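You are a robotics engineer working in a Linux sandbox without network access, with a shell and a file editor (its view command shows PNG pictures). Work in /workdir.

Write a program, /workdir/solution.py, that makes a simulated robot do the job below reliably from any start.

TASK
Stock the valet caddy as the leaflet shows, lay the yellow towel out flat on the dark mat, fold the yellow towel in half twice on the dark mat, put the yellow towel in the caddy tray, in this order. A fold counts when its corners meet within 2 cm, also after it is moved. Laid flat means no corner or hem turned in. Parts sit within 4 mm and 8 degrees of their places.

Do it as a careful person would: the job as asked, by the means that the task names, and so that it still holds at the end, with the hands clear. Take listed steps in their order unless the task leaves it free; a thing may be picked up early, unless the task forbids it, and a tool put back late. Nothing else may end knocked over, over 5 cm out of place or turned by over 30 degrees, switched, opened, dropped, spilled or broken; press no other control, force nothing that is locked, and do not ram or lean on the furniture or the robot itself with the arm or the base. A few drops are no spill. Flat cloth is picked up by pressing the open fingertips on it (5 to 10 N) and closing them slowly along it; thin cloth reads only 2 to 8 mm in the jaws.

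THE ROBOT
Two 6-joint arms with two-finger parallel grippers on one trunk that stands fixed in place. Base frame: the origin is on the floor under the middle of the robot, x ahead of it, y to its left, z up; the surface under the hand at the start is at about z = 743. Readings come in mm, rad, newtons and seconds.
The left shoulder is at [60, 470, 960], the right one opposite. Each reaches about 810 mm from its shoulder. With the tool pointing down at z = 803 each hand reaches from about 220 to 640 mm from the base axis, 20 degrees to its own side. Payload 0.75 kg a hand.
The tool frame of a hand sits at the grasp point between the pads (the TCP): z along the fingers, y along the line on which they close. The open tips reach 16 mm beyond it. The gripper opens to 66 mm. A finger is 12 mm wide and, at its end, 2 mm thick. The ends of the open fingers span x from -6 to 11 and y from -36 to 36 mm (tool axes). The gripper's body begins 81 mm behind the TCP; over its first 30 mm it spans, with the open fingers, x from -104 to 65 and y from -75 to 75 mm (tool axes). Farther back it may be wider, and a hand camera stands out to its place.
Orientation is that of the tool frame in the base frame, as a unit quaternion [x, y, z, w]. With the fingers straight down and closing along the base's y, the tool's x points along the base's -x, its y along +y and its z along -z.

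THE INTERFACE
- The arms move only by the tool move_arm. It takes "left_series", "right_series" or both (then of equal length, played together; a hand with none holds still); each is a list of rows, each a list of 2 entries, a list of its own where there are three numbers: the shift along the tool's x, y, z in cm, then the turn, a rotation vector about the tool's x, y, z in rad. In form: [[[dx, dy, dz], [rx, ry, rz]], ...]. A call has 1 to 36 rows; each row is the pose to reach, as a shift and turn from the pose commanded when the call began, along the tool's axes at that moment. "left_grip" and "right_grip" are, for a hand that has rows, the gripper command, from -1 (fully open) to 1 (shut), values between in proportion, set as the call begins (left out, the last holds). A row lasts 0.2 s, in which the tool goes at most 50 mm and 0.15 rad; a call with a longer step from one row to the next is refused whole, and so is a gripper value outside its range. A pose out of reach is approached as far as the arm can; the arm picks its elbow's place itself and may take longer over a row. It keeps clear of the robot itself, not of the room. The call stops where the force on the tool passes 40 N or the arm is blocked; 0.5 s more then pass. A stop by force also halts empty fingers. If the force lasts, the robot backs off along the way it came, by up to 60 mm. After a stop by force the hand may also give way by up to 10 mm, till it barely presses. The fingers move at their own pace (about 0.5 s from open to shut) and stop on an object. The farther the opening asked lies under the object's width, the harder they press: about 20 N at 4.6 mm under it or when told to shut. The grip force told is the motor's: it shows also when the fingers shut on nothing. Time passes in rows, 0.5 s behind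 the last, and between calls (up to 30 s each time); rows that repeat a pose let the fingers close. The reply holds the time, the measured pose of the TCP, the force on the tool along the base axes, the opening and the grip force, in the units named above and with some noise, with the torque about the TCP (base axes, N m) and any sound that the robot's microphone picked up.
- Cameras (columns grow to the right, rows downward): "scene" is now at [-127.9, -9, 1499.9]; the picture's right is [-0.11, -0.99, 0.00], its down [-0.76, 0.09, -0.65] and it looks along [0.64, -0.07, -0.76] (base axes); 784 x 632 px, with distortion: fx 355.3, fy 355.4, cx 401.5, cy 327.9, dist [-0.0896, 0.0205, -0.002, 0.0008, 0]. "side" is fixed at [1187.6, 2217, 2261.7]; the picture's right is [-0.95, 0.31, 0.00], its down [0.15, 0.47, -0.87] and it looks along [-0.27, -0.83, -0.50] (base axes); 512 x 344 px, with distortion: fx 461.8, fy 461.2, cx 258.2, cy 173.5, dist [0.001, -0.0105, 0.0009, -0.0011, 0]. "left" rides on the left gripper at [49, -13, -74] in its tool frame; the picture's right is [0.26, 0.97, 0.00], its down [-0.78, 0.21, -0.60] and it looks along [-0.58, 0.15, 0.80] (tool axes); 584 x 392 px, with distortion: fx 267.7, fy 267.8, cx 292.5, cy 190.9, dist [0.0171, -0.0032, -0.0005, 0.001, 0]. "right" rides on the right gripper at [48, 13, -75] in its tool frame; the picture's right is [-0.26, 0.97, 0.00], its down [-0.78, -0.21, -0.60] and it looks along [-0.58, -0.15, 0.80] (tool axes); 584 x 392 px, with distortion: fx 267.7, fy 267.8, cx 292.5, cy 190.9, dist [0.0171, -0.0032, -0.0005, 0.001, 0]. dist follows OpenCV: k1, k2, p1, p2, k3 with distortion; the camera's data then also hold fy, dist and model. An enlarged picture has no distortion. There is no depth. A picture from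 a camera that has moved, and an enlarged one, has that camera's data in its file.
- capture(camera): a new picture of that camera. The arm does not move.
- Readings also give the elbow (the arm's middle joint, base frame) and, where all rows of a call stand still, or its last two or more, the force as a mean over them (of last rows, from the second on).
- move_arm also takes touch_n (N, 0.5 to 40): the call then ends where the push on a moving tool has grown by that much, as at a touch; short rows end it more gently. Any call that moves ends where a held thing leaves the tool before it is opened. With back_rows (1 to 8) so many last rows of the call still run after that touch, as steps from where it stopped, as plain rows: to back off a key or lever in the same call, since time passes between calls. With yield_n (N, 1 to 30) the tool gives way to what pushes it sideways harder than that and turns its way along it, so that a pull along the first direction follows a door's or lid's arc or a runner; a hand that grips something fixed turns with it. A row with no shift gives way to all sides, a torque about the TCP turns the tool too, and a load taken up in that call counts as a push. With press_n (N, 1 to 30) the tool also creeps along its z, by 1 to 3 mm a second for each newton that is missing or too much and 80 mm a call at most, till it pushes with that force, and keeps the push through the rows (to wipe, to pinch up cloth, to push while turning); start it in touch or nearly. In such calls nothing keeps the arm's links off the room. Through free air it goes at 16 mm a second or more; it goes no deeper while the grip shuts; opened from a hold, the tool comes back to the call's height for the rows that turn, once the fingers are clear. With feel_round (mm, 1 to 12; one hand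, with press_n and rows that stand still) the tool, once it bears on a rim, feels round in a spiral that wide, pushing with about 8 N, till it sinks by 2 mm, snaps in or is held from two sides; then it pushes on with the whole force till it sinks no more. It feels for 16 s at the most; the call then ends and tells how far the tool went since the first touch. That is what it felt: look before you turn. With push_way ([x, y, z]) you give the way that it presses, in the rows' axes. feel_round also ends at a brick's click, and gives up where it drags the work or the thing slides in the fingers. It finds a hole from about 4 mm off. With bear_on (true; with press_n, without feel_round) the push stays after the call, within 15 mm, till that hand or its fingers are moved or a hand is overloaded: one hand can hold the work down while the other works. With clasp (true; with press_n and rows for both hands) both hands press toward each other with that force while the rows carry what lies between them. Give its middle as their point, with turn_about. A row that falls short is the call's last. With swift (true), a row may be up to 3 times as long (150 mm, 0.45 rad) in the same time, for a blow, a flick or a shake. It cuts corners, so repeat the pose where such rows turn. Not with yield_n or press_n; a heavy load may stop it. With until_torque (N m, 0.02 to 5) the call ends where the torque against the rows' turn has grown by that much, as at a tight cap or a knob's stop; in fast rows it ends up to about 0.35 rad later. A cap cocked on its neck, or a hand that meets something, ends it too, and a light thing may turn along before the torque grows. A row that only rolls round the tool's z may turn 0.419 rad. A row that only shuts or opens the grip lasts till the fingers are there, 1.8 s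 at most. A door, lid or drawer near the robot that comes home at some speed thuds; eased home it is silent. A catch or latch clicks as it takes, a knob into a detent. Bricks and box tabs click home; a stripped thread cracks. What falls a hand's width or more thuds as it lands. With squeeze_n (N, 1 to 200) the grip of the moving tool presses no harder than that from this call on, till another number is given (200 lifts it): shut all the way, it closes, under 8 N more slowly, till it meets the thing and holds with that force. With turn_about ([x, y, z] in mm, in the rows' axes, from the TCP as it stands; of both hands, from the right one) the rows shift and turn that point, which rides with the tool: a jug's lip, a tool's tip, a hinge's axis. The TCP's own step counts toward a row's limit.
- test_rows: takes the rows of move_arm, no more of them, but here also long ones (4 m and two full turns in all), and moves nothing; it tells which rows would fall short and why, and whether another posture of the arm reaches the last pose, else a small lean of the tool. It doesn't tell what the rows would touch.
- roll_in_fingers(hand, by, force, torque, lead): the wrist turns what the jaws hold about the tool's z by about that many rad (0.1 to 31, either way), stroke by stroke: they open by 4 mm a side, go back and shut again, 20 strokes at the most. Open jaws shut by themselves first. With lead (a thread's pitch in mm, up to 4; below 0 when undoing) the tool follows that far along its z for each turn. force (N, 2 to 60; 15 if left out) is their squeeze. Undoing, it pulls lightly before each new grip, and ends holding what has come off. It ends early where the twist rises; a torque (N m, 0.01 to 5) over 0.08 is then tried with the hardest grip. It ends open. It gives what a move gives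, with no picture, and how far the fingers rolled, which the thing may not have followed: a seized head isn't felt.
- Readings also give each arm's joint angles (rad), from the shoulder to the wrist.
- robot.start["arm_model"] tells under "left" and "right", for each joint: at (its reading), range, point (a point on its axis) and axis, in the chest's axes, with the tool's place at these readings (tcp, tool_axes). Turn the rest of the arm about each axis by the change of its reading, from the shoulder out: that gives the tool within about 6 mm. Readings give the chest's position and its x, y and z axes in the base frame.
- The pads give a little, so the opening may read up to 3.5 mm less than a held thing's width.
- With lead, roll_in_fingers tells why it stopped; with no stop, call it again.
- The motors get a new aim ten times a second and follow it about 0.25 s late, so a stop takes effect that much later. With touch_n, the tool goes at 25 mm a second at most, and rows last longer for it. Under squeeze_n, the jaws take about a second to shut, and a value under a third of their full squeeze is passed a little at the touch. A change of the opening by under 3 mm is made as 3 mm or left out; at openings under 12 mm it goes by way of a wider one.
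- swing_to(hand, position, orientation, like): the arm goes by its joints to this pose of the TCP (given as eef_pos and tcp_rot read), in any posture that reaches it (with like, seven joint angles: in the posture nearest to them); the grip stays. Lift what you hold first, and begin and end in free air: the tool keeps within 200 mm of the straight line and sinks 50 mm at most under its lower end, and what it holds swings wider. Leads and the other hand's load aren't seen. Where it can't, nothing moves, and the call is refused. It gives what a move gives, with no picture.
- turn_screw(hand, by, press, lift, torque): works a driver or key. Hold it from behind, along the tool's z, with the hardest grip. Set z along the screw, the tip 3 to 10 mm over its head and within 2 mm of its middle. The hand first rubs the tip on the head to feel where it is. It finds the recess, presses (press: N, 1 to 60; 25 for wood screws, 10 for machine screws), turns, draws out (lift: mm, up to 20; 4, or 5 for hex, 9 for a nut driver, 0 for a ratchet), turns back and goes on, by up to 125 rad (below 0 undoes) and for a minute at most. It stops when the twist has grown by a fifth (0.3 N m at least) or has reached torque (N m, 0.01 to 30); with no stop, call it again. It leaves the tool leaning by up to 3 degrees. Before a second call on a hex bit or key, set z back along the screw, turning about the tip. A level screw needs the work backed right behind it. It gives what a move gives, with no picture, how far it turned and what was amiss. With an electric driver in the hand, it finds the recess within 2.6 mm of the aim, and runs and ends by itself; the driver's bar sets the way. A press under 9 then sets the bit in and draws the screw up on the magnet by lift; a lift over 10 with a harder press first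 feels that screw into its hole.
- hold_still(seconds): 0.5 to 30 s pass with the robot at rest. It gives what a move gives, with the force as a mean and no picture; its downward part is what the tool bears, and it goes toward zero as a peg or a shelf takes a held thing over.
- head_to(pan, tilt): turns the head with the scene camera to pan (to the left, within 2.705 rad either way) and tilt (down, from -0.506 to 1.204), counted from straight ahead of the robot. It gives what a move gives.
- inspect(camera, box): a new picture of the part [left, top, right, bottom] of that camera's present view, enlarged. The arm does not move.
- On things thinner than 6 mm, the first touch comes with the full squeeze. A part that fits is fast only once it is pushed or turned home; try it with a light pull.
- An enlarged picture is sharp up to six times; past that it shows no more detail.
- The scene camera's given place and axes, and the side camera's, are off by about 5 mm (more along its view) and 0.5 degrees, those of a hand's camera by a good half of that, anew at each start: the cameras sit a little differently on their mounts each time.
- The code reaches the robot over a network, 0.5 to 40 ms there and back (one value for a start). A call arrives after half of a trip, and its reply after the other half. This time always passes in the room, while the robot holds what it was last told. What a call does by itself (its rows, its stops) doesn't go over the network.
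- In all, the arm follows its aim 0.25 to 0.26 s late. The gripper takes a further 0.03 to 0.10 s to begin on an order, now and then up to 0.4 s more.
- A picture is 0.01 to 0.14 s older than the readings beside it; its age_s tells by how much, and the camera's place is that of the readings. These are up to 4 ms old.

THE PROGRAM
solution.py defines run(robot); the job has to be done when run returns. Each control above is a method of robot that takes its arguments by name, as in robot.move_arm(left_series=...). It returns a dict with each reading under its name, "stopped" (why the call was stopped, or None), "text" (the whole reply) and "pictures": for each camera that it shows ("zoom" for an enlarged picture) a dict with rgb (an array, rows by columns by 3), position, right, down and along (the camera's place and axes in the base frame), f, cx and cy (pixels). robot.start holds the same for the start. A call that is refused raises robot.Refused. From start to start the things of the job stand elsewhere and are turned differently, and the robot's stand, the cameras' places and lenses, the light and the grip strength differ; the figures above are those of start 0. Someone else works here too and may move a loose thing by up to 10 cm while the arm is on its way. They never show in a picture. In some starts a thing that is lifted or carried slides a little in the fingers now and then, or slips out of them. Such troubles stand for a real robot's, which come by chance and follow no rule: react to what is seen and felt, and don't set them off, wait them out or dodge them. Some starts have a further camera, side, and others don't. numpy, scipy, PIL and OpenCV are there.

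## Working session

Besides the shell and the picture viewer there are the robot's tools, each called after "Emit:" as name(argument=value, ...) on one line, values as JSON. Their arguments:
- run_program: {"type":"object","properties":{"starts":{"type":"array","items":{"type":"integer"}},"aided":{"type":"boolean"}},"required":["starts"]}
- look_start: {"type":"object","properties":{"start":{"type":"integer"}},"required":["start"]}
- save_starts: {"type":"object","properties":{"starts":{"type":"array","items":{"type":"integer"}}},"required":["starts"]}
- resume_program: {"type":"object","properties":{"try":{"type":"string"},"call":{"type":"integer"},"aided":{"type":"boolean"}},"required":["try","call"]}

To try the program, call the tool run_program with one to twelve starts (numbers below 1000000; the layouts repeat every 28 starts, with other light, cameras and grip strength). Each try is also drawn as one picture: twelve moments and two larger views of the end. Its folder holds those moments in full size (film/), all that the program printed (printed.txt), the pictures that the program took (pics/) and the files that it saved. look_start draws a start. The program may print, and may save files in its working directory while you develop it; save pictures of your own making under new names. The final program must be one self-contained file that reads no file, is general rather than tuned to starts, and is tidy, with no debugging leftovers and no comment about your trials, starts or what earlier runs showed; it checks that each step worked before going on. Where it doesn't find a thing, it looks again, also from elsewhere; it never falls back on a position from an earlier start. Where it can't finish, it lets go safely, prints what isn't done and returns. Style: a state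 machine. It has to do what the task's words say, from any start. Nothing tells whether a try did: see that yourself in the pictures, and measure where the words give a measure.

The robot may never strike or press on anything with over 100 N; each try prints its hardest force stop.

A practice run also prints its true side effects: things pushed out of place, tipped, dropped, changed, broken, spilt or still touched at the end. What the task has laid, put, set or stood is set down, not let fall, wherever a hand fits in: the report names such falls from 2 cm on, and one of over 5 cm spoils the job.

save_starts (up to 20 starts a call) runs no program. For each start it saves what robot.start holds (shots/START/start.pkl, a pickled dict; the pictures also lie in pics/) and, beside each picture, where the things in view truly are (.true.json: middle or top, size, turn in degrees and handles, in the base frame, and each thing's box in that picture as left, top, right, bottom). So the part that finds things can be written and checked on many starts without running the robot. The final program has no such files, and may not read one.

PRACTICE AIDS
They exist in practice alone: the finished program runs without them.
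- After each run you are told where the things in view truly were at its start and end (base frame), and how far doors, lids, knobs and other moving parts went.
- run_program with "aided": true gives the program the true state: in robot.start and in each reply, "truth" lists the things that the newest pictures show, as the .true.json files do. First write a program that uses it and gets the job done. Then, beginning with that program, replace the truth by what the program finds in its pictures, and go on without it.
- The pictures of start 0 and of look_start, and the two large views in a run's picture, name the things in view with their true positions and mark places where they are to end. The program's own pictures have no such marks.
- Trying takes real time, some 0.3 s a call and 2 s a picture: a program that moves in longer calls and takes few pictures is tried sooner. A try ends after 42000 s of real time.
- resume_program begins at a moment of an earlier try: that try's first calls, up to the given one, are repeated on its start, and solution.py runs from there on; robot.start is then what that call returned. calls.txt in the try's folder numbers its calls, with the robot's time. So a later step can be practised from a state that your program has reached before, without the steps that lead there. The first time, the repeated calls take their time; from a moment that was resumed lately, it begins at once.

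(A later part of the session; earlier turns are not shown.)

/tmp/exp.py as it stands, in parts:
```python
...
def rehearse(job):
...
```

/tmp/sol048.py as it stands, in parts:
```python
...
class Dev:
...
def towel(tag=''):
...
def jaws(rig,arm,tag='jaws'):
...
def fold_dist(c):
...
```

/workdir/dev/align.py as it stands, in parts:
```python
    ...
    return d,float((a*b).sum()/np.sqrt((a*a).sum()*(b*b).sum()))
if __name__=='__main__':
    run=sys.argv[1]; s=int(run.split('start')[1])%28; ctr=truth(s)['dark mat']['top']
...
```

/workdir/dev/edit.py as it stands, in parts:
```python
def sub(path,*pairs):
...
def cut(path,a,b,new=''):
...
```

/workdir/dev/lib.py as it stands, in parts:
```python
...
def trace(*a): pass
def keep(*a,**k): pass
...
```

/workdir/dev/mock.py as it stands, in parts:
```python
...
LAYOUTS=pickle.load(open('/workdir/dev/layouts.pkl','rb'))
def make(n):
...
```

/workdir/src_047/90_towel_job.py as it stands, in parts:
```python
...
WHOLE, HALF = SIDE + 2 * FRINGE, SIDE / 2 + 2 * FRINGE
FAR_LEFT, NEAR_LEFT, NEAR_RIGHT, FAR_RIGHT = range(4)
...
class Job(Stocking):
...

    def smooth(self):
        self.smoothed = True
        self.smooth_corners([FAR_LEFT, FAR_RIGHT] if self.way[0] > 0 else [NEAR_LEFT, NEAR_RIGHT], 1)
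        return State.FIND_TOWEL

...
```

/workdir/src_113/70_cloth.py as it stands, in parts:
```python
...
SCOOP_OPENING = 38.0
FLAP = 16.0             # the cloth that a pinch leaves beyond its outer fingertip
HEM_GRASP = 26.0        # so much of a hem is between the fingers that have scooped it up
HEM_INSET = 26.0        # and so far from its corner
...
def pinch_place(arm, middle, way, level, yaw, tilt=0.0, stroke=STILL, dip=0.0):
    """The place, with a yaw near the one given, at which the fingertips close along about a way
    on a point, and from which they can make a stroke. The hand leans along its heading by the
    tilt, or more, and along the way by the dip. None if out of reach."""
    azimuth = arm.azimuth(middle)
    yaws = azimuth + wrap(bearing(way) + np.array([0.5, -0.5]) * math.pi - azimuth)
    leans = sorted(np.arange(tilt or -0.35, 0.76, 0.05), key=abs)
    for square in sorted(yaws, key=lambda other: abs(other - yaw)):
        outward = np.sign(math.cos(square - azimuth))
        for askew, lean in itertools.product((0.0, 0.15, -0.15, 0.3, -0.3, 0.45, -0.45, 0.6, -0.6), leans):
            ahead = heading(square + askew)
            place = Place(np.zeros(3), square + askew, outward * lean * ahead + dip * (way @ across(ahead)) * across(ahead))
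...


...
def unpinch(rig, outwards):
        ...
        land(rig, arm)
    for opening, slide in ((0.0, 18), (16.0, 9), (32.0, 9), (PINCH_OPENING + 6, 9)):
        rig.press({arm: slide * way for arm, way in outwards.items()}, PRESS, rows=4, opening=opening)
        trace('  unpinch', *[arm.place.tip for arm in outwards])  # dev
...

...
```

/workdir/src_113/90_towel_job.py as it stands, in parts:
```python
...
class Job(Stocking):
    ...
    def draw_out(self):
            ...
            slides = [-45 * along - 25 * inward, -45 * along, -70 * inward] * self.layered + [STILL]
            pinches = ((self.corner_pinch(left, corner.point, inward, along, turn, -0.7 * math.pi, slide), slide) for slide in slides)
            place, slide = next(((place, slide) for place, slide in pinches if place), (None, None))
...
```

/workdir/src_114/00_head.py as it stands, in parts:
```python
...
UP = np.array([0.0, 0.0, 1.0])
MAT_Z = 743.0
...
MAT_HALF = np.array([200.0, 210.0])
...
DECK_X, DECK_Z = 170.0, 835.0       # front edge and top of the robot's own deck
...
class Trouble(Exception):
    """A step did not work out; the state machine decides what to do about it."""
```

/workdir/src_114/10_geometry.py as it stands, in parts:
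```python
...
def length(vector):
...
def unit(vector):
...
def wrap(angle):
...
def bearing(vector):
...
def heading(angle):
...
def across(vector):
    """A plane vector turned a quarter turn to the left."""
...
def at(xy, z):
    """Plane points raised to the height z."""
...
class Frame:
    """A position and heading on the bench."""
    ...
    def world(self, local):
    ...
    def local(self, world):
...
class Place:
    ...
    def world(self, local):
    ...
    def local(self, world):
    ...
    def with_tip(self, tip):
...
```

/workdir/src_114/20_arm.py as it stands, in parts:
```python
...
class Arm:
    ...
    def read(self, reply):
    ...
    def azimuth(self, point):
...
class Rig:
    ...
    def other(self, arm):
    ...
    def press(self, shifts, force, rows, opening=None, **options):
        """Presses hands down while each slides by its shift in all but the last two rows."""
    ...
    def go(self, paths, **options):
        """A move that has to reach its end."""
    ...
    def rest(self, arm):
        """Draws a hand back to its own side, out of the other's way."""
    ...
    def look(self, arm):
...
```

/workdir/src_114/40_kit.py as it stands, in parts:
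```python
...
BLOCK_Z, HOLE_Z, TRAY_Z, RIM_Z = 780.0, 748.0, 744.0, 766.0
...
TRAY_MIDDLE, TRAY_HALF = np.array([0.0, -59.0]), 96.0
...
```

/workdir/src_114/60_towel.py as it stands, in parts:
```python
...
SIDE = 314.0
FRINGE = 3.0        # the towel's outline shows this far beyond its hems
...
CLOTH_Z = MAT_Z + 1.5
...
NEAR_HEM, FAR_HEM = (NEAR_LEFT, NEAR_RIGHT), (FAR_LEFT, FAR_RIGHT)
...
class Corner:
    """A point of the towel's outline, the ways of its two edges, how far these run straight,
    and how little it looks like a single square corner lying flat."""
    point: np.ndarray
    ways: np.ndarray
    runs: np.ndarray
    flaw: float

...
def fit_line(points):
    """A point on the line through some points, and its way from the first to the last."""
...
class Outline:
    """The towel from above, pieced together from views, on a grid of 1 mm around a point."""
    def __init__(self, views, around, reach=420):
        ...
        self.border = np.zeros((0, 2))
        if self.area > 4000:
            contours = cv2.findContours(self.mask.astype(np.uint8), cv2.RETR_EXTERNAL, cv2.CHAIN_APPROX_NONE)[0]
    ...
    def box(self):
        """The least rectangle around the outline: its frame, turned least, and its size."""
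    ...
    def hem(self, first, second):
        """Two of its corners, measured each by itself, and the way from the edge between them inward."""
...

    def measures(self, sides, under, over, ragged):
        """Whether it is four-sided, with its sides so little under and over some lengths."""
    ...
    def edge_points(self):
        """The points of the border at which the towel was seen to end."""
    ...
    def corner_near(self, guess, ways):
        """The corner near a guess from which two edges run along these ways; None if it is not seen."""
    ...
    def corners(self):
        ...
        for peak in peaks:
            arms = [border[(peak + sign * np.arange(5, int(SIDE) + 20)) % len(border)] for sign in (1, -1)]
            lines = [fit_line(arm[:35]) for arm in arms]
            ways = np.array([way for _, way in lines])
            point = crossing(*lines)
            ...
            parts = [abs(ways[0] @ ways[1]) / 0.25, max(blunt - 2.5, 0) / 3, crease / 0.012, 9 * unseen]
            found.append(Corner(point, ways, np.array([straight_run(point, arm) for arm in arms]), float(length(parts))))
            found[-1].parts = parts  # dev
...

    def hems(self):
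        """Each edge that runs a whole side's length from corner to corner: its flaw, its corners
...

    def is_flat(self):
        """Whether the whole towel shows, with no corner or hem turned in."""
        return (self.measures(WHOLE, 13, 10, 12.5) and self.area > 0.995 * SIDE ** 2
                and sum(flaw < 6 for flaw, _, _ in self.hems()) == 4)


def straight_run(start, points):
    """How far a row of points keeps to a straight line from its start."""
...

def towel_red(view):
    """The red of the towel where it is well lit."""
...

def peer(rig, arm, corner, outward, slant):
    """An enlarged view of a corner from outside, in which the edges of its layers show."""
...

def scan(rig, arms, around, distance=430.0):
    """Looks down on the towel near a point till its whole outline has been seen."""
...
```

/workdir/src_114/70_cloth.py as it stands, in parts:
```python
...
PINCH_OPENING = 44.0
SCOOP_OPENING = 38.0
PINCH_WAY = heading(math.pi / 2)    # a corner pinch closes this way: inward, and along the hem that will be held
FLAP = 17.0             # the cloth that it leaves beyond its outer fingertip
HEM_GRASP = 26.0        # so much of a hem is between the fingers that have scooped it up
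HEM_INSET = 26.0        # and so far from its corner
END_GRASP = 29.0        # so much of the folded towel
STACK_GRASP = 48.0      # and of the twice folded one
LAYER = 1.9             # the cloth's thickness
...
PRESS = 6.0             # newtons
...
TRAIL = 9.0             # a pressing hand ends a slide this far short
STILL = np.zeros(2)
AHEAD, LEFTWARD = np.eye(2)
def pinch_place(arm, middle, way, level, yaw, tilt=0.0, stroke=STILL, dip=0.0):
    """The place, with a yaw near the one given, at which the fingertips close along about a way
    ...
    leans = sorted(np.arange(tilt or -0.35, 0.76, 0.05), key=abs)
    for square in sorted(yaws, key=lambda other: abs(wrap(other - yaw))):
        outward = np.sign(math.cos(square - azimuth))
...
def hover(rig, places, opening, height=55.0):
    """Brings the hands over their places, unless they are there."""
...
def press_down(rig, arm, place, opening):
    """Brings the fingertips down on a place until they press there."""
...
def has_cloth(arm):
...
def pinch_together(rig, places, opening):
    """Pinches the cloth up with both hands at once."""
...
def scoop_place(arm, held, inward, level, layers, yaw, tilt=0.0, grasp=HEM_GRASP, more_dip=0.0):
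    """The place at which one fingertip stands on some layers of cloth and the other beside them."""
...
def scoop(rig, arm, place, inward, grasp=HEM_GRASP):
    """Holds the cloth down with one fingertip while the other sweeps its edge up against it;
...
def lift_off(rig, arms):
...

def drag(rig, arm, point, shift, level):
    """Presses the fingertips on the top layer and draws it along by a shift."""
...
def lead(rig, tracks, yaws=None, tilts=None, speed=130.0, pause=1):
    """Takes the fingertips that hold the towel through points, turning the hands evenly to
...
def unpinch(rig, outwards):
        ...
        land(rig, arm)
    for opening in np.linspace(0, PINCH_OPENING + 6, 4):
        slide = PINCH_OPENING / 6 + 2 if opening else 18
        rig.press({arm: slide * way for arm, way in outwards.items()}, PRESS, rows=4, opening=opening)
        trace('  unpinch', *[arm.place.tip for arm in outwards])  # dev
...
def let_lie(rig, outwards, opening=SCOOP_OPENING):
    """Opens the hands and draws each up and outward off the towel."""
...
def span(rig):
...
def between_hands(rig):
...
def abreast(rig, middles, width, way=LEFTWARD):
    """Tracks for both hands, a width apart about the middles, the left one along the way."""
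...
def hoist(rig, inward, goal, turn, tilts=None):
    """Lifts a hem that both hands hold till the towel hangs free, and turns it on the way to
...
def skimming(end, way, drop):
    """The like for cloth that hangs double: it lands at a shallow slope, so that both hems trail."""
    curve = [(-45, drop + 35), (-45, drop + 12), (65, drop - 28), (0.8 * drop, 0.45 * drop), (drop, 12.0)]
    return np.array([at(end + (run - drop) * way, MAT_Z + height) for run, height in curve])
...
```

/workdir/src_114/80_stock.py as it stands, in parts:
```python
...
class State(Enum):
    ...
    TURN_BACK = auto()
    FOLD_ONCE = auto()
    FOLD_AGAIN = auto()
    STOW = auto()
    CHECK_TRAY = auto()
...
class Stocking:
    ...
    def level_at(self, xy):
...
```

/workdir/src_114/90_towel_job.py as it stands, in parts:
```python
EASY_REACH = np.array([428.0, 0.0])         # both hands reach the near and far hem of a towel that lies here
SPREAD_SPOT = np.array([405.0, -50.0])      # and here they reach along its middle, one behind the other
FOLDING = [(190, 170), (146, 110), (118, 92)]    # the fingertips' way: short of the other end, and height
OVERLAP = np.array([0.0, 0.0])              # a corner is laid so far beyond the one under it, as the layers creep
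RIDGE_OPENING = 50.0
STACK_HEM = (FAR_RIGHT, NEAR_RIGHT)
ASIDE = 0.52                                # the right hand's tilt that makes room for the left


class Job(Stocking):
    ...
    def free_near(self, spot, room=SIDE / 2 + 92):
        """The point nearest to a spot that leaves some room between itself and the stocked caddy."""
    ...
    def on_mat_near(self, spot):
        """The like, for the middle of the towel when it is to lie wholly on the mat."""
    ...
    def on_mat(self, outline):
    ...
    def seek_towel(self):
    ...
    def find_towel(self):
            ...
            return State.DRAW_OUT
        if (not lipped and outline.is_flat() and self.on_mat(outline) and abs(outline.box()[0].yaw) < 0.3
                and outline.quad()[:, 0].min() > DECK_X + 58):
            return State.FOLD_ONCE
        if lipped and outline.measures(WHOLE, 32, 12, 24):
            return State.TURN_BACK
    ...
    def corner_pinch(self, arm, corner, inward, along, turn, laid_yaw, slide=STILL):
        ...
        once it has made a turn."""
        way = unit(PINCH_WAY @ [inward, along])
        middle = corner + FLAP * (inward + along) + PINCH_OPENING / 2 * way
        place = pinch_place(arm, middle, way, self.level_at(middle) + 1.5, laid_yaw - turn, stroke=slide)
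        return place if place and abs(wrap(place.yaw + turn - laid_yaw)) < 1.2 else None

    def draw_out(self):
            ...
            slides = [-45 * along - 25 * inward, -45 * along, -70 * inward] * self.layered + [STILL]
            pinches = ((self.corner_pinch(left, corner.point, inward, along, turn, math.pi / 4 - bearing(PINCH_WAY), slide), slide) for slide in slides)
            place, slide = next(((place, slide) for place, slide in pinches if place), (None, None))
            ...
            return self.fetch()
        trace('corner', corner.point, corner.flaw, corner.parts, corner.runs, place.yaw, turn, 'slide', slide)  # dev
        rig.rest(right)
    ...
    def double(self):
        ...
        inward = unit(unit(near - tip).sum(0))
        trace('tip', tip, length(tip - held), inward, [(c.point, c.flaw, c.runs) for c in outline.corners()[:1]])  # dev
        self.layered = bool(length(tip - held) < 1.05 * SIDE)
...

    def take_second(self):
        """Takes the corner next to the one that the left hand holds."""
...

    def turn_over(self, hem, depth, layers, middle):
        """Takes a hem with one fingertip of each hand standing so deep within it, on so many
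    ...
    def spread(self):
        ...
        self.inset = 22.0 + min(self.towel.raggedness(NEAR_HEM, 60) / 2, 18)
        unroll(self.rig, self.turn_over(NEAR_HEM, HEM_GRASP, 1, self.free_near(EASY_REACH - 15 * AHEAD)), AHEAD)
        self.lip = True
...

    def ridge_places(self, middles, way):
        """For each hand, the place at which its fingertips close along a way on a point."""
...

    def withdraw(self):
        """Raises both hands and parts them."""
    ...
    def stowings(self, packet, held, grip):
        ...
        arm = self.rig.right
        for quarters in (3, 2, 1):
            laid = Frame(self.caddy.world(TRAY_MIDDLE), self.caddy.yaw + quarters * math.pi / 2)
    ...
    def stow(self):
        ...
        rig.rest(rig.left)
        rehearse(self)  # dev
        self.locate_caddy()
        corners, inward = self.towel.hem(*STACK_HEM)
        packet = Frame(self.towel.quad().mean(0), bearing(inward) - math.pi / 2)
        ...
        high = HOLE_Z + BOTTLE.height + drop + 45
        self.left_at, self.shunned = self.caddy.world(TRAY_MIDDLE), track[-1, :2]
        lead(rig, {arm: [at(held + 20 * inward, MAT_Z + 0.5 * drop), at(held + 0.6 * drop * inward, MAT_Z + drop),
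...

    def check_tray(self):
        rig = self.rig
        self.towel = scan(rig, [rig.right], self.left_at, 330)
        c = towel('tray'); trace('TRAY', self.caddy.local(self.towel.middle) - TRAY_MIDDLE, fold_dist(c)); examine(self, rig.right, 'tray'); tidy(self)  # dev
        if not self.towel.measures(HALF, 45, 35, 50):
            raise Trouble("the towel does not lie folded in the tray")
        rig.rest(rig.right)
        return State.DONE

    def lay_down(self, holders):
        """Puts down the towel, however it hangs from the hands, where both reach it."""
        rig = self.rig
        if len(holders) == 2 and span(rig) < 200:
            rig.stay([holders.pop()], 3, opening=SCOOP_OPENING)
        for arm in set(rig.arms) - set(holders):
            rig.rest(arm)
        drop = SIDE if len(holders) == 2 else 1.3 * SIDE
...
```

View /workdir/view/a.png

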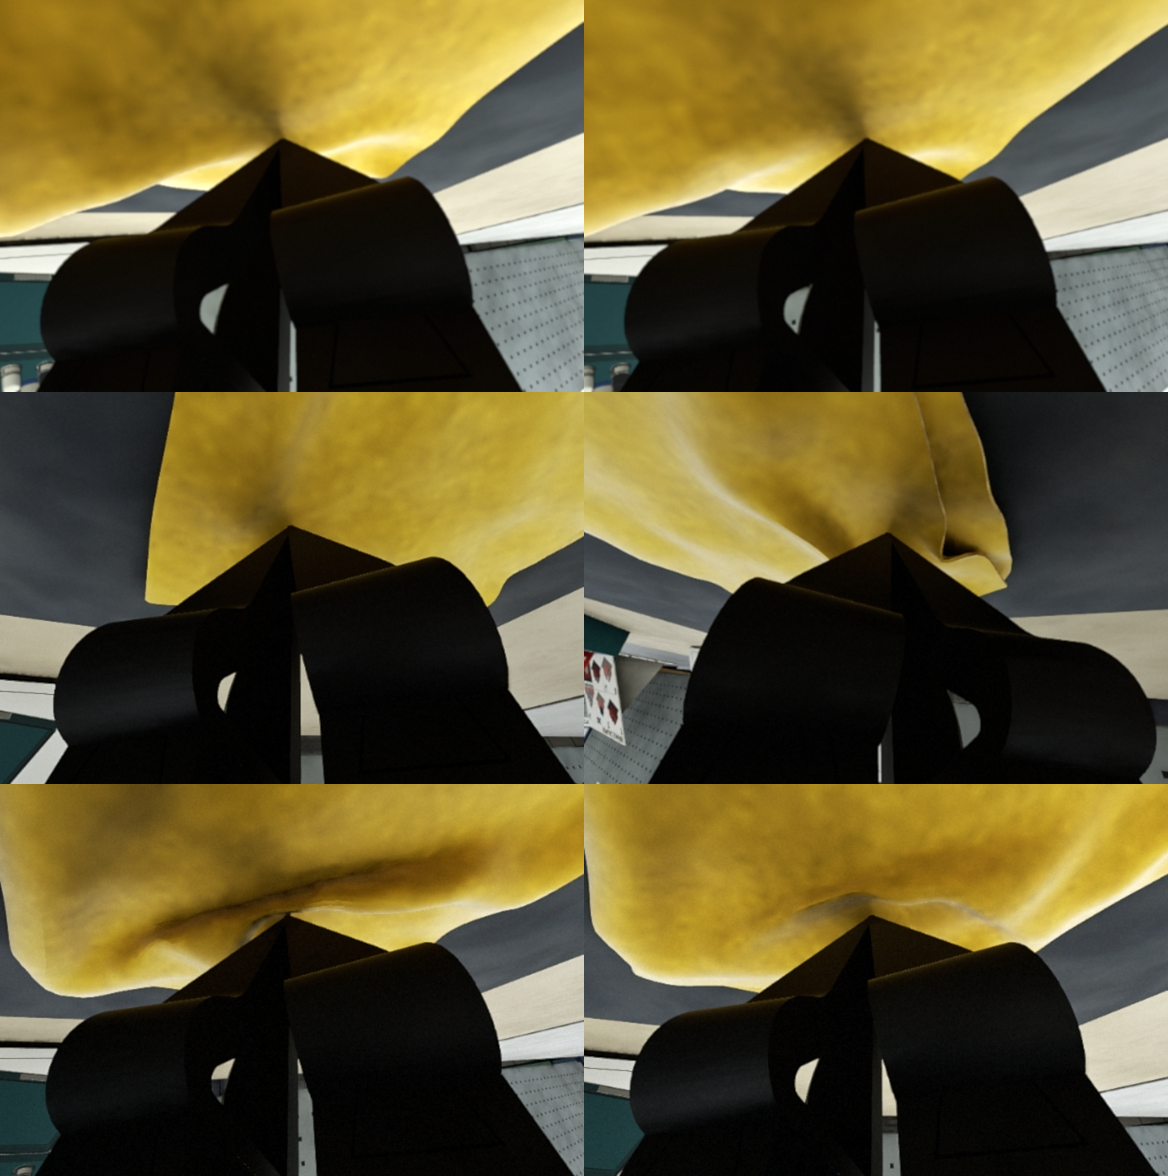

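```bash
cd /workdir; cat > /tmp/e1.py <<'EOF'
import sys; sys.path.insert(0,'dev')
from edit import *
sub(C,
("""PINCH_WAY = heading(math.pi / 2)    # a corner pinch closes this way: inward, and along the hem that will be held
FLAP = 17.0             # the cloth that it leaves beyond its outer fingertip
""","""FLAP = 16.0             # the cloth that a pinch leaves beyond its outer fingertip
"""),
("END_GRASP = 29.0 ","END_GRASP = 30.0 "),
("key=lambda other: abs(wrap(other - yaw))","key=lambda other: abs(other - yaw)"),
("""    for opening in np.linspace(0, PINCH_OPENING + 6, 4):
        slide = PINCH_OPENING / 6 + 2 if opening else 18
""","""    for opening, slide in ((0.0, 18), (16.0, 9), (32.0, 9), (PINCH_OPENING + 6, 9)):
"""),
("curve = [(-45, drop + 35), (-45, drop + 12), (65, drop - 28)","curve = [(-30, drop + 25), (-30, drop + 8), (65, drop - 28)"))
cut(C,"def drag(","def smooth(",'''class Drag:
    """Fingertips that press on the top layer of cloth and draw it along."""

    def __init__(self, rig, arm, place, opening):
        press_down(rig, arm, place, opening)
        self.rig, self.arm, self.command = rig, arm, arm.place.tip[:2]

    @property
    def spot(self):
        return self.arm.place.tip[:2]

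    def _steer(self, command):
        shift, self.command = command - self.command, command
        self.rig.press({self.arm: shift}, PRESS, rows=4 + int(length(shift) / 12))

    def to(self, goal, tries=1):
        way = unit(goal - self.spot)
        self._steer(goal + 0.7 * TRAIL * way)
        for _ in range(tries - 1):
            if length(goal - self.spot) > 2.5:
                self._steer(self.command + goal - self.spot)
        trace('  drag', goal - self.spot, 'lead', self.command - self.spot, self.arm.force)  # dev

    def end(self):
        """Takes the strain off first, so that the hand does not jump as it leaves the cloth."""
        self._steer(self.spot + 0.3 * (self.command - self.spot))
        lift_off(self.rig, [self.arm])


def edges_beside(rig, arm, outwards):
    """How far the towel reaches along two ways from the fingertips that press on it."""
    tip = arm.place.tip[:2]
    view = rig.look(arm)
    keep('pressing', view, tip=tip, outwards=outwards)  # dev
    offsets = outwards @ (Outline([view], tip, 140).edge_points() - tip).T
    edges = [out[(np.abs(along - 3) < 18) & (out > along.clip(5))] for out, along in (offsets, offsets[::-1])]
    if min(map(len, edges)) < 5:
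        raise Trouble("the towel's edges are not to be seen")
    return np.array([np.median(edge) for edge in edges])


def match_corner(rig, arm, corner, outwards, level, overhang):
    """Draws the top layer's corner over those under it till it stands out by an overhang along
    two ways. Only the outermost edge shows, so the layer is drawn out till the outline comes along,
    which tells where its own edge is, and in till the outline stays, which tells the others'."""
    inward = -unit(outwards.sum(0))
    yaw = arm.azimuth(corner) + np.clip(wrap(bearing(inward) - 0.26 * arm.side - arm.azimuth(corner)), -2.6, 2.6)
    spot = corner + 60 * inward
    drag = Drag(rig, arm, pinch_place(arm, spot, across(heading(yaw)), level, yaw, stroke=-15 * inward), 16.0)
    spots, reaches = np.zeros((2, 0, 2))
    for _ in range(8):
        spots = np.vstack([spots, outwards @ drag.spot])
        reaches = np.vstack([reaches, edges_beside(rig, arm, outwards)])
        trace('SWEEP', spots[-1] - spots[0], 'reach', reaches[-1], 'edge', (spots + reaches)[-1] - (spots + reaches)[0], sweep_truth(outwards))  # dev
        top_seen, under_seen = np.ptp(spots + reaches, axis=0) > 3.5, np.ptp(reaches, axis=0) > 3.5
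        matched = (spots + reaches).min(0) - reaches.min(0) + overhang
        if top_seen.all() and under_seen.all():
            drag.to(matched @ outwards, tries=3)
            trace('SWEEP end', outwards @ drag.spot - spots[0], matched - spots[0], sweep_truth(outwards))  # dev
            return drag.end()
        drag.to(np.select([~top_seen, ~under_seen], [spots.max(0) + 7, spots.min(0) - 9], matched) @ outwards, tries=2)
    drag.end()
    raise Trouble("the towel's corners lie too far apart")


''')
cut(T,"    def hems(self):","def towel_red(",'''    def is_flat(self):
        """Whether the whole towel shows, with no corner or hem turned in."""
        return self.measures(WHOLE, 18, 10, 12.5) and self.area > 1.007 * SIDE ** 2


''')
cut(T,"def peer(","def scan(")
sub(T,('''    """A point of the towel's outline, the ways of its two edges, how far these run straight,
    and how little it looks like a single square corner lying flat."""''','''    """A point of the towel's outline, the ways of its two edges, and how little it looks like
    a single square corner lying flat."""'''),("    runs: np.ndarray\n",""),
("""            arms = [border[(peak + sign * np.arange(5, int(SIDE) + 20)) % len(border)] for sign in (1, -1)]
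            lines = [fit_line(arm[:35]) for arm in arms]
""","""            lines = [fit_line(border[(peak + sign * np.arange(5, 40)) % len(border)]) for sign in (1, -1)]
"""),("np.array([straight_run(point, arm) for arm in arms]), ",""),
('''    def measures(self''','''    def corner(self, number):
        """One of its four corners, and the ways out of it across the edge after and before it."""
        quad = self.quad()
        outward = unit(sum(unit(quad[number] - quad[number - step]) for step in (1, 3)))
        return quad[number], heading(bearing(outward) + np.array([0.25, -0.25]) * math.pi)

    def measures(self'''))
old=open('src_113/90_towel_job.py').read()
def part(a,b): i=old.index(a); return old[i:old.index(b,i)]
cut(J,"    def take_second(","    def turn_over(",part("    def take_second(","    def turn_over(").replace("c.runs, ",""))
sub(J,("SPREAD_SPOT = np.array([405.0, -50.0])      # and here they reach along its middle, one behind the other\n",""),
("STACK_HEM = (FAR_RIGHT, NEAR_RIGHT)\n",""),("the right hand's tilt that makes room for the left","the left hand's tilt that makes room for the right"),
("""        way = unit(PINCH_WAY @ [inward, along])
        middle = corner + FLAP * (inward + along) + PINCH_OPENING / 2 * way
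        place = pinch_place(arm, middle, way, self.level_at(middle) + 1.5, laid_yaw - turn, stroke=slide)
        return place if place and abs(wrap(place.yaw + turn - laid_yaw)) < 1.2 else None
""","""        middle = corner + (FLAP + PINCH_OPENING / 2) * inward + HEM_INSET * along
        return pinch_place(arm, middle, inward, self.level_at(middle) + 1.5, laid_yaw - turn, stroke=slide)
"""),("math.pi / 4 - bearing(PINCH_WAY), slide)","-0.7 * math.pi, slide)"),("corner.parts, corner.runs,","corner.parts,"),("c.flaw, c.runs)","c.flaw)"),
("""        if (not lipped and outline.is_flat() and self.on_mat(outline) and abs(outline.box()[0].yaw) < 0.3
                and outline.quad()[:, 0].min() > DECK_X + 58):
            return State.FOLD_ONCE
""","""        if outline.is_flat() and abs(outline.box()[0].yaw) < 0.2:
            return State.FOLD_ONCE if self.on_mat(outline) else State.SHIFT
"""),
("self.free_near(EASY_REACH - 15 * AHEAD)), AHEAD)","self.on_mat_near(EASY_REACH).clip([0, -25], [413, 25])), AHEAD)"),
("corners, inward = self.towel.hem(*STACK_HEM)","corners, inward = self.towel.hem(FAR_LEFT, NEAR_LEFT)"),
("        rehearse(self)  # dev\n",""),("for quarters in (3, 2, 1):","for quarters in (1, 2, 3):"))
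cut(J,"    def ridge_places(","    def withdraw(",'''    def shift(self):
        """Draws the flat towel wholly onto the mat."""
        rig, middle = self.rig, self.towel.box()[0].origin
        self.left_at = self.on_mat_near(self.mat.origin + 0.8 * (self.on_mat_near(EASY_REACH) - self.mat.origin))
        stroke = self.left_at - middle
        arm = min(rig.arms, key=lambda arm: length(middle + 100 * unit(stroke) - arm.shoulder[:2]))
        places = (pinch_place(arm, middle + ahead * unit(stroke), across(unit(stroke)), CLOTH_Z, arm.azimuth(middle), stroke=stroke)
                  for ahead in (110, 80, 50, 20))
        rig.rest(rig.other(arm))
        drag = Drag(rig, arm, next(filter(None, places), None), PINCH_OPENING)
        drag.to(drag.spot + stroke, tries=2)
        drag.end()
        return State.FIND_TOWEL

    def fold_once(self):
        """Pinches the towel up along its middle, so that its halves fall together, and lays it
        down with its ends near and far and its open side to the right."""
        rig, corners = self.rig, self.towel.quad()
        sides = corners[:2].mean(0), corners[2:].mean(0)
        line = unit(sides[0] - sides[1])
        c = towel('before'); Dev.before = c; trace('ERR true', corners.mean(0) - c[:, :2].mean(0))  # dev
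        pinch_together(rig, {arm: pinch_place(arm, side - arm.side * inset * line, across(line), CLOTH_Z, -math.pi / 2)
                             for arm, side, inset in zip(rig.arms, sides, (55, 65))}, RIDGE_OPENING)
        near_end = max(DECK_X + 100, self.mat.origin[0] - MAT_HALF[0] + 28)
        end = self.free_near([near_end + SIDE / 2 - 5, max(-40, self.mat.origin[1] - 50)], 235.0)
        track = skimming(end, LEFTWARD, SIDE / 2 - 14)
        self.left_at, self.shunned, self.layered = end - SIDE / 6 * LEFTWARD, end, True
        width = hoist(rig, STILL, at(end - 60 * LEFTWARD, track[0, 2] + 10), wrap(math.pi - bearing(line)), {rig.left: 0.25})
        lead(rig, abreast(rig, track[:1], width, -AHEAD), speed=80, pause=3)
        towel('hung'); trace('ERR end', end, rig.left.place.tip, rig.right.place.tip); jaws(rig, rig.left); jaws(rig, rig.right)  # dev
        lead(rig, abreast(rig, track[1:], width, -AHEAD), speed=80)
        towel('fold1')  # dev
        let_lie(rig, dict.fromkeys(rig.arms, 0.5 * LEFTWARD))
        self.withdraw()
        return State.MATCH_ONCE

    def match_once(self):
        """Lays the upper half's corners on the lower half's."""
        rig = self.rig
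        rig.rest(rig.left)
        trace('FOLD turned', fold_dist(towel('turned')))  # dev
        if not self.seek_towel().measures(STRIP, 35, 25, 35):
            raise Trouble("the first fold is not even")
        rig.rest(rig.left)
        for number, overhang in ((NEAR_RIGHT, [1, -2]), (FAR_RIGHT, [-2, 5])):
            match_corner(rig, rig.right, *self.towel.corner(number), MAT_Z + 2 * LAYER, overhang)
            towel('matched')  # dev
        if not self.seek_towel().measures(STRIP, 25, 18, 25):
            raise Trouble("the first fold is not even")
        return State.FOLD_AGAIN

    def take_end(self):
        """Scoops up both layers of the folded towel's near end; returns how far each hand holds it
        from its corner, inward and to the left."""
        rig, (left, right), offsets = self.rig, self.rig.arms, {}
        corners, inward = self.towel.hem(*NEAR_HEM)
        corners = dict(zip(rig.arms, corners))

        def place(arm, attempt=0):
            inset, tilt, more_dip = (-20, ASIDE, 0.05) if arm is left else (24, 0.0, 0.0)
            grasp = END_GRASP + 4 * attempt
            held = corners[arm] + (FRINGE + grasp) * inward + inset * across(inward)
            return scoop_place(arm, held, inward, MAT_Z, 2, -math.pi / 2, tilt, grasp, more_dip + 0.03 * attempt)

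        hover(rig, {arm: place(arm) for arm in rig.arms}, SCOOP_OPENING)
        for arm, least in ((right, 2.3), (left, 1.2)):
            for attempt in range(3):
                held = scoop(rig, arm, place(arm, attempt), inward, END_GRASP + 4 * attempt)
                trace('ERR scooped', arm.name, arm.width)  # dev
                if has_cloth(arm) and arm.width > least:
                    break
            if not has_cloth(arm):
                raise Trouble("the fingers did not catch the towel's end")
            offsets[arm] = Frame(corners[arm], bearing(inward)).local(held)
        return offsets

    def fold_again(self):
        """Lifts the near end and draws it back till the far one is in easy reach; then lays it on that one."""
        rig, (left, right), corners = self.rig, self.rig.arms, self.towel.quad()
        way = unit(np.array([1, -1, -1, 1]) @ corners)
        offsets = self.take_end()
        width, line = 0.99 * span(rig), unit((left.place.tip - right.place.tip)[:2])
        ahead = FOLDED_END - between_hands(rig)[0]
        far_end = Frame(between_hands(rig) + ahead * way, bearing(way))
        track = [at(far_end.world([-back, 0]), MAT_Z + height) for back, height in [(ahead - 10, 70)] + FOLDING]
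        self.left_at, self.shunned = far_end.world([-SIDE / 4, 0]), far_end.world([-SIDE / 2, SIDE / 4])
        towel('held'); trace('ERR held', *offsets.values(), [arm.width for arm in rig.arms])  # dev
        lead(rig, abreast(rig, track[:2], width, line), tilts={left: ASIDE}, speed=90, pause=2)
        towel('pulled')  # dev
        guess = far_end.world([25, -width / 2 - offsets[right][1]])
        for tilt, stops in ((-0.22, track[2:]), (-0.36, [track[-1] - at(15 * across(way), 0.0)])):
            lead(rig, abreast(rig, stops, width, line), tilts={left: ASIDE, right: tilt}, speed=90, pause=3)
            view = rig.look(right)
            under = Outline([view], guess, 200).corner_near(guess, [-way, across(way)])
            keep('lower', view, guess=guess, side=-1); trace('ERR lower', guess, under)  # dev
            if under is not None:
                break
        else:
            raise Trouble("the towel's far end is not to be seen")
        spot = Frame(under, far_end.yaw).world(offsets[right] * [-1, 1] + OVERLAP)
        ends = {arm: at(spot + shift, MAT_Z + 4 * LAYER + 7)
                for arm, shift in ((right, 0), (left, (offsets[right] - offsets[left])[0] * way + width * across(way)))}
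        lead(rig, {arm: [end + at(-75 * way, 58.0), end + at(-45 * way, 30.0), end + 6 * UP] for arm, end in ends.items()},
             dict.fromkeys(ends, far_end.yaw - math.pi / 2), {left: ASIDE}, speed=70, pause=2)
        for _ in range(2):
            rig.go({arm: arm.place.with_tip(end) for arm, end in ends.items()}, speed=30, pause=2)
        towel('placed'); trace('ERR tips', *[arm.place.tip - end for arm, end in ends.items()])  # dev
        let_lie(rig, dict.fromkeys(ends, way))
        self.withdraw()
        return State.MATCH_AGAIN

    def match_again(self):
        """Strokes the top corner flat and lays it on the others."""
        rig, level = self.rig, MAT_Z + 4 * LAYER
        if not self.seek_towel().measures(HALF, 35, 35, 40):
            raise Trouble("the second fold is not even")
        trace('FRAME', self.towel.box()[0].yaw); trace('FOLD rough', fold_dist(towel('rough')))  # dev
        rig.rest(rig.left)
        corner, outwards = self.towel.corner(FAR_RIGHT)
        smooth(rig, rig.right, corner, unit([2, 1] @ outwards), level)
        towel('smoothed')  # dev
        match_corner(rig, rig.right, corner, outwards, level, [-2, 0])
        even = self.seek_towel().measures(HALF, 30, 25, 30)
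        trace('FRAME', self.towel.box()[0].yaw); trace('FOLD2', fold_dist(towel('fold2')))  # dev
        if not even:
            raise Trouble("the second fold is not even")
        return State.STOW

''')
cut(J,"    def check_tray(","    def lay_down(",'''    def check_tray(self):
        """Lays the top corner, which creeps as the towel is moved, on the others again."""
        rig, arm = self.rig, self.rig.right
        self.towel = scan(rig, [arm], self.left_at, 330)
        c = towel('tray'); trace('TRAY', self.caddy.local(self.towel.middle) - TRAY_MIDDLE, fold_dist(c))  # dev
        if self.towel.measures(HALF, 45, 35, 50):
            number = length(self.towel.quad() - self.shunned).argmax()
            match_corner(rig, arm, *self.towel.corner(number), TRAY_Z + 4 * LAYER, [-3, -3])
            self.towel = scan(rig, [arm], self.left_at, 330)
            trace('FINAL', fold_dist(towel('tidied')))  # dev
        if not self.towel.measures(HALF, 45, 35, 50):
            raise Trouble("the towel does not lie folded in the tray")
        rig.rest(arm)
        return State.DONE

''')
sub(J,("self.caddy.world(TRAY_MIDDLE), track[-1, :2]","self.caddy.world(TRAY_MIDDLE), track[-1, :2] + SIDE / 4 * across(way)"),
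("RIDGE_OPENING = 50.0\n","RIDGE_OPENING = 50.0\nFOLDED_END = 490.0\nSTRIP = np.tile([WHOLE, HALF], 2)\n"))
sub(S,("    FOLD_ONCE = auto()\n    FOLD_AGAIN = auto()\n","    SHIFT = auto()\n    FOLD_ONCE = auto()\n    MATCH_ONCE = auto()\n    FOLD_AGAIN = auto()\n    MATCH_AGAIN = auto()\n"))
EOF
python3 /tmp/e1.py; head -18 dev/lib.py; grep -n "TRAY\|^BLOCK\|^HOLES\|RIM_Z" src/40_kit.py | head
```

```text
"""offline access to the program's code and to kept data"""
import glob,pickle,sys,os,json
import numpy as np, cv2
sys.path.insert(0,'/workdir/dev')
from common import truth,start,loadpic,grid
np.set_printoptions(linewidth=200,suppress=True,precision=2)
def trace(*a): pass
def keep(*a,**k): pass
for _f in sorted(glob.glob('/workdir/src/*.py')): exec(compile(open(_f).read(),_f,'exec'),globals())
def unpack(o):
    if isinstance(o,tuple) and len(o)==2 and isinstance(o[0],str):
        if o[0]=='View':
            v=View.__new__(View); v.__dict__.update(o[1]); v.rgb=cv2.imdecode(v.rgb,1); v.free=cv2.imdecode(v.free,0)>0; return v
        if o[0] in('Frame','Place'): return globals()[o[0]](**o[1])
    if isinstance(o,list): return [unpack(x) for x in o]
    if isinstance(o,dict): return {k:unpack(x) for k,x in o.items()}
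    return o
def load(f): return unpack(pickle.load(open(f,'rb')))
34:BLOCK_Z, HOLE_Z, TRAY_Z, RIM_Z = 780.0, 748.0, 744.0, 766.0
35:BLOCK = np.array([[-102.0, 42.0], [102.0, 42.0], [102.0, 161.0], [-102.0, 161.0]])
36:TRAY_MIDDLE, TRAY_HALF = np.array([0.0, -59.0]), 96.0
37:HOLES = {BOTTLE: np.array([[x, 126.5] for x in (-68.0, 0.0, 68.0)]),
```

```bash
cd /workdir/dev; cat > dry2.py <<'EOF'
"""dry2.py [-v] [-f] layouts.. : kinematic dry run of the towel states (-f: from the flat towel on)"""
from mock import *
import lib,traceback
g=vars(lib); nop=lambda *a,**k:None
class Dev: pass
g.update(Dev=Dev,sweep_truth=nop,towel=lambda *a:np.zeros((4,3)),scene=nop,jaws=nop,snap=nop,closeup=nop,fold_dist=lambda *a:np.zeros(6),refresh_truth=nop,trace=lambda *a:print(*a) if '-v' in sys.argv else None,has_cloth=lambda *a:True)
def rect(c,w,h,a=0.): return Frame(np.array(c,float),a).world(np.array([[1,1],[-1,1],[-1,-1],[1,-1]])*[w/2,h/2])
_mc=lib.match_corner
def mc(rig,arm,corner,outwards,*a,**k):
    base=rig.polys[0]; look=rig.look; first=[]
    def lk(arm):
        first.append(arm.place.tip[:2]); rig.polys=[base,base+first[-1]-first[0]+np.array([-9,7])@outwards]; return look(arm)
    rig.look=lk
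    try: return _mc(rig,arm,corner,outwards,*a,**k)
    finally: rig.look=look; rig.polys=[base]
g['match_corner']=mc
def dry(n):
    off=np.array(eval(os.environ.get('OFF','0,0')),float)
    job=make(n); rig=job.rig; L,R=rig.arms; job.locate_caddy=lambda *a:rig.rest(R)
    te=job.take_end
    def take():
        o=te(); q=job.towel.quad(); rig.polys=[rect([FOLDED_END+25-80,q[:,1].mean()],160,163)]
        return o
    job.take_end=take
    st=State.FIND_TOWEL; c=job.mat.world([110,370]); rig.polys=[c+np.array([[-160,0],[-60,-100],[80,-70],[80,70],[-60,100]])]; seq=[]; leans={}
    spot=job.on_mat_near(EASY_REACH); spot2=spot.clip([0,-25],[413,25])
    if '-f' in sys.argv: rig.polys=[rect(spot2+off,320,320)]; job.left_at=spot2; job.towel=1; job.spreads=2
    try:
        while st is not State.DONE and len(seq)<34:
            rig.state=st.name; rig.taut=314-2*26+4; rig.maxlean=0
            if st is State.DOUBLE: h=L.place.tip[:2]; rig.polys=[h+np.array([[0,0],[-90,-290],[0,-390],[90,-290]])]; rig.taut=330
            if st is State.TAKE_SECOND: h=L.place.tip[:2]; rig.polys=[h+np.array([[0,0],[-195,-195],[0,-390]])]
            if st is State.OPEN_OUT: rig.polys=[rect(spot+off,300,320)]
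            if st is State.SPREAD: rig.polys=[rect(spot2+off-[5,0],297,320)]
            if st is State.TURN_BACK: rig.polys=[rect(spot+off,320,320)]
            if st is State.MATCH_ONCE: rig.polys=[rect(job.left_at+[5,-11]+off/2,320,163)]
            if st is State.CHECK_TRAY: rig.polys=[rect(job.caddy.world(TRAY_MIDDLE),160,160,job.caddy.yaw)]
            seq.append(st.name); was=st; st=getattr(job,st.name.lower())()
            if was is State.SHIFT: rig.polys=[rect(job.left_at,320,320)]
            if was.name in('FOLD_ONCE','FOLD_AGAIN'): leans[was.name[5]]=round(float(rig.maxlean),2)
        print(n,LAYOUTS[n][0],'ok',len(seq),spot,leans)
    except Exception as e:
        tb=traceback.extract_tb(sys.exc_info()[2]); print(n,LAYOUTS[n][0],seq[-1],repr(e)[:150],[(f.name,f.lineno) for f in tb[1:5]])
    for k,v in rig.worst.items():
        if v[0]<{'floor':10,'hands':5,'deck':5,'parts':12}[k[0]]: print('    ',k,v)
    sys.stdout.flush(); return job
if __name__=='__main__':
    for n in [int(a) for a in sys.argv[1:] if a.isdigit()]: dry(n)
EOF
nproc; time python3 dry2.py -f 0 5 1 25 22
```

```text
2
0 [485.0, -110.0] MATCH_ONCE Trouble("the towel's edges are not to be seen") [('match_once', 263), ('mc', 14), ('match_corner', 190), ('edges_beside', 175)]
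5 [485.0, -160.0] MATCH_ONCE Trouble("the towel's edges are not to be seen") [('match_once', 263), ('mc', 14), ('match_corner', 190), ('edges_beside', 175)]
1 [435.0, -60.0] MATCH_ONCE Trouble("the towel's edges are not to be seen") [('match_once', 263), ('mc', 14), ('match_corner', 190), ('edges_beside', 175)]
25 [435.0, 40.0] MATCH_ONCE Trouble("the towel's edges are not to be seen") [('match_once', 263), ('mc', 14), ('match_corner', 190), ('edges_beside', 175)]
22 [385.0, 40.0] MATCH_ONCE Trouble("the towel's edges are not to be seen") [('match_once', 263), ('mc', 14), ('match_corner', 190), ('edges_beside', 175)]
real	0m14.757s
user	0m14.204s
sys	0m0.992s
```

```bash
cd /workdir/dev; cat > v1.py <<'EOF'
import sys; sys.argv+=['-f']
from dry2 import *
V=[]
g['keep']=lambda tag,o=None,**k: V.append((o,k)) if tag=='pressing' else None
dry(1); print(len(V))
v,k=V[-1]; o=Outline([v],k['tip'],140); print(o.area,v.origin,k)
im=np.dstack([o.mask*255,o.seen*120,o.seen*120]).astype(np.uint8)[::-1,::-1]
cv2.imwrite('/workdir/view/a.png',np.hstack([v.rgb*v.free[...,None],cv2.resize(im,(392,392))])[...,::-1])
EOF
python3 v1.py
```

```text
1 [435.0, -60.0] MATCH_ONCE Trouble("the towel's edges are not to be seen") [('match_once', 263), ('mc', 14), ('match_corner', 190), ('edges_beside', 175)]
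2
3971.0 [ 264.8  -187.64  840.29] {'tip': array([ 299.18, -152.97]), 'outwards': array([[ 0., -1.],
       [-1., -0.]])}
```

View /workdir/view/a.png

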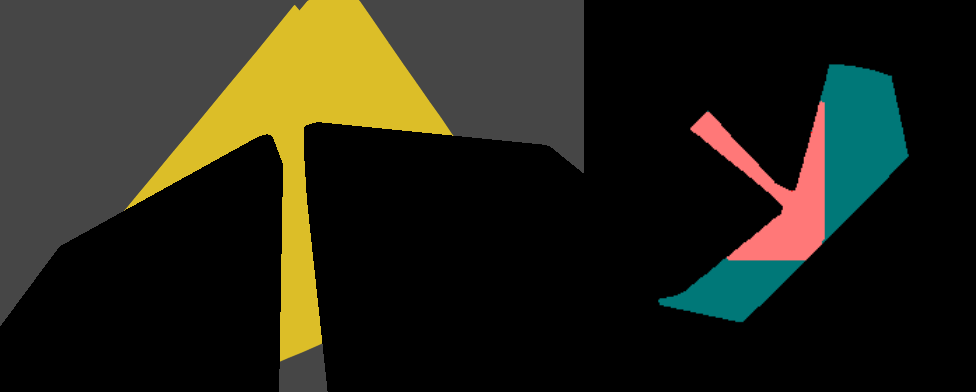

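```bash
cd /workdir; sed -i 's/if self.area > 4000:/if self.area > 10 * reach:/' src/60_towel.py; cd dev; time (python3 dry2.py -f 0 5 1 25 22 > /tmp/a.txt & OFF=10,-10 python3 dry2.py -f 3 4 9 16 19 23 >/tmp/b.txt; wait); cat /tmp/a.txt /tmp/b.txt | cut -c1-250
```

```text
0 [485.0, -110.0] ok 9 [451. -69.] {'O': 1.0, 'A': 0.64}
5 [485.0, -160.0] ok 9 [ 451. -119.] {'O': 1.0, 'A': 0.64}
1 [435.0, -60.0] ok 7 [428. -19.] {'O': 0.9, 'A': 0.69}
25 [435.0, 40.0] FOLD_AGAIN Trouble('the right hand has no room') [('fold_again', 320), ('lead', 232)]
22 [385.0, 40.0] STOW Trouble('the folded towel or the tray is out of reach') [('stow', 376)]
3 [385.0, -10.0] ok 7 [419.   0.] {'O': 0.9, 'A': 0.69}
     ('parts', 'STOW') (7, ('right', [365.0, -416.0, 759.0], -1.68, [-0.03, -0.25]))
4 [435.0, -110.0] ok 9 [428. -69.] {'O': 0.9, 'A': 0.69}
9 [435.0, 40.0] FOLD_AGAIN Trouble('the right hand has no room') [('fold_again', 320), ('lead', 232)]
16 [435.0, 40.0] ok 7 [428.   0.] {'O': 0.7, 'A': 0.56}
     ('parts', 'FOLD_AGAIN') (3, ('right', [483.0, -138.0, 758.0], -1.57, [0.0, 0.0]))
     ('parts', 'STOW') (3, ('right', [444.0, -448.0, 768.0], -1.45, [0.07, -0.55]))
19 [435.0, -10.0] ok 7 [428.   0.] {'O': 0.9, 'A': 0.69}
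23 [435.0, 40.0] FOLD_AGAIN Trouble('the right hand has no room') [('fold_again', 320), ('lead', 232)]
real	0m43.376s
user	1m14.175s
sys	0m4.673s
```

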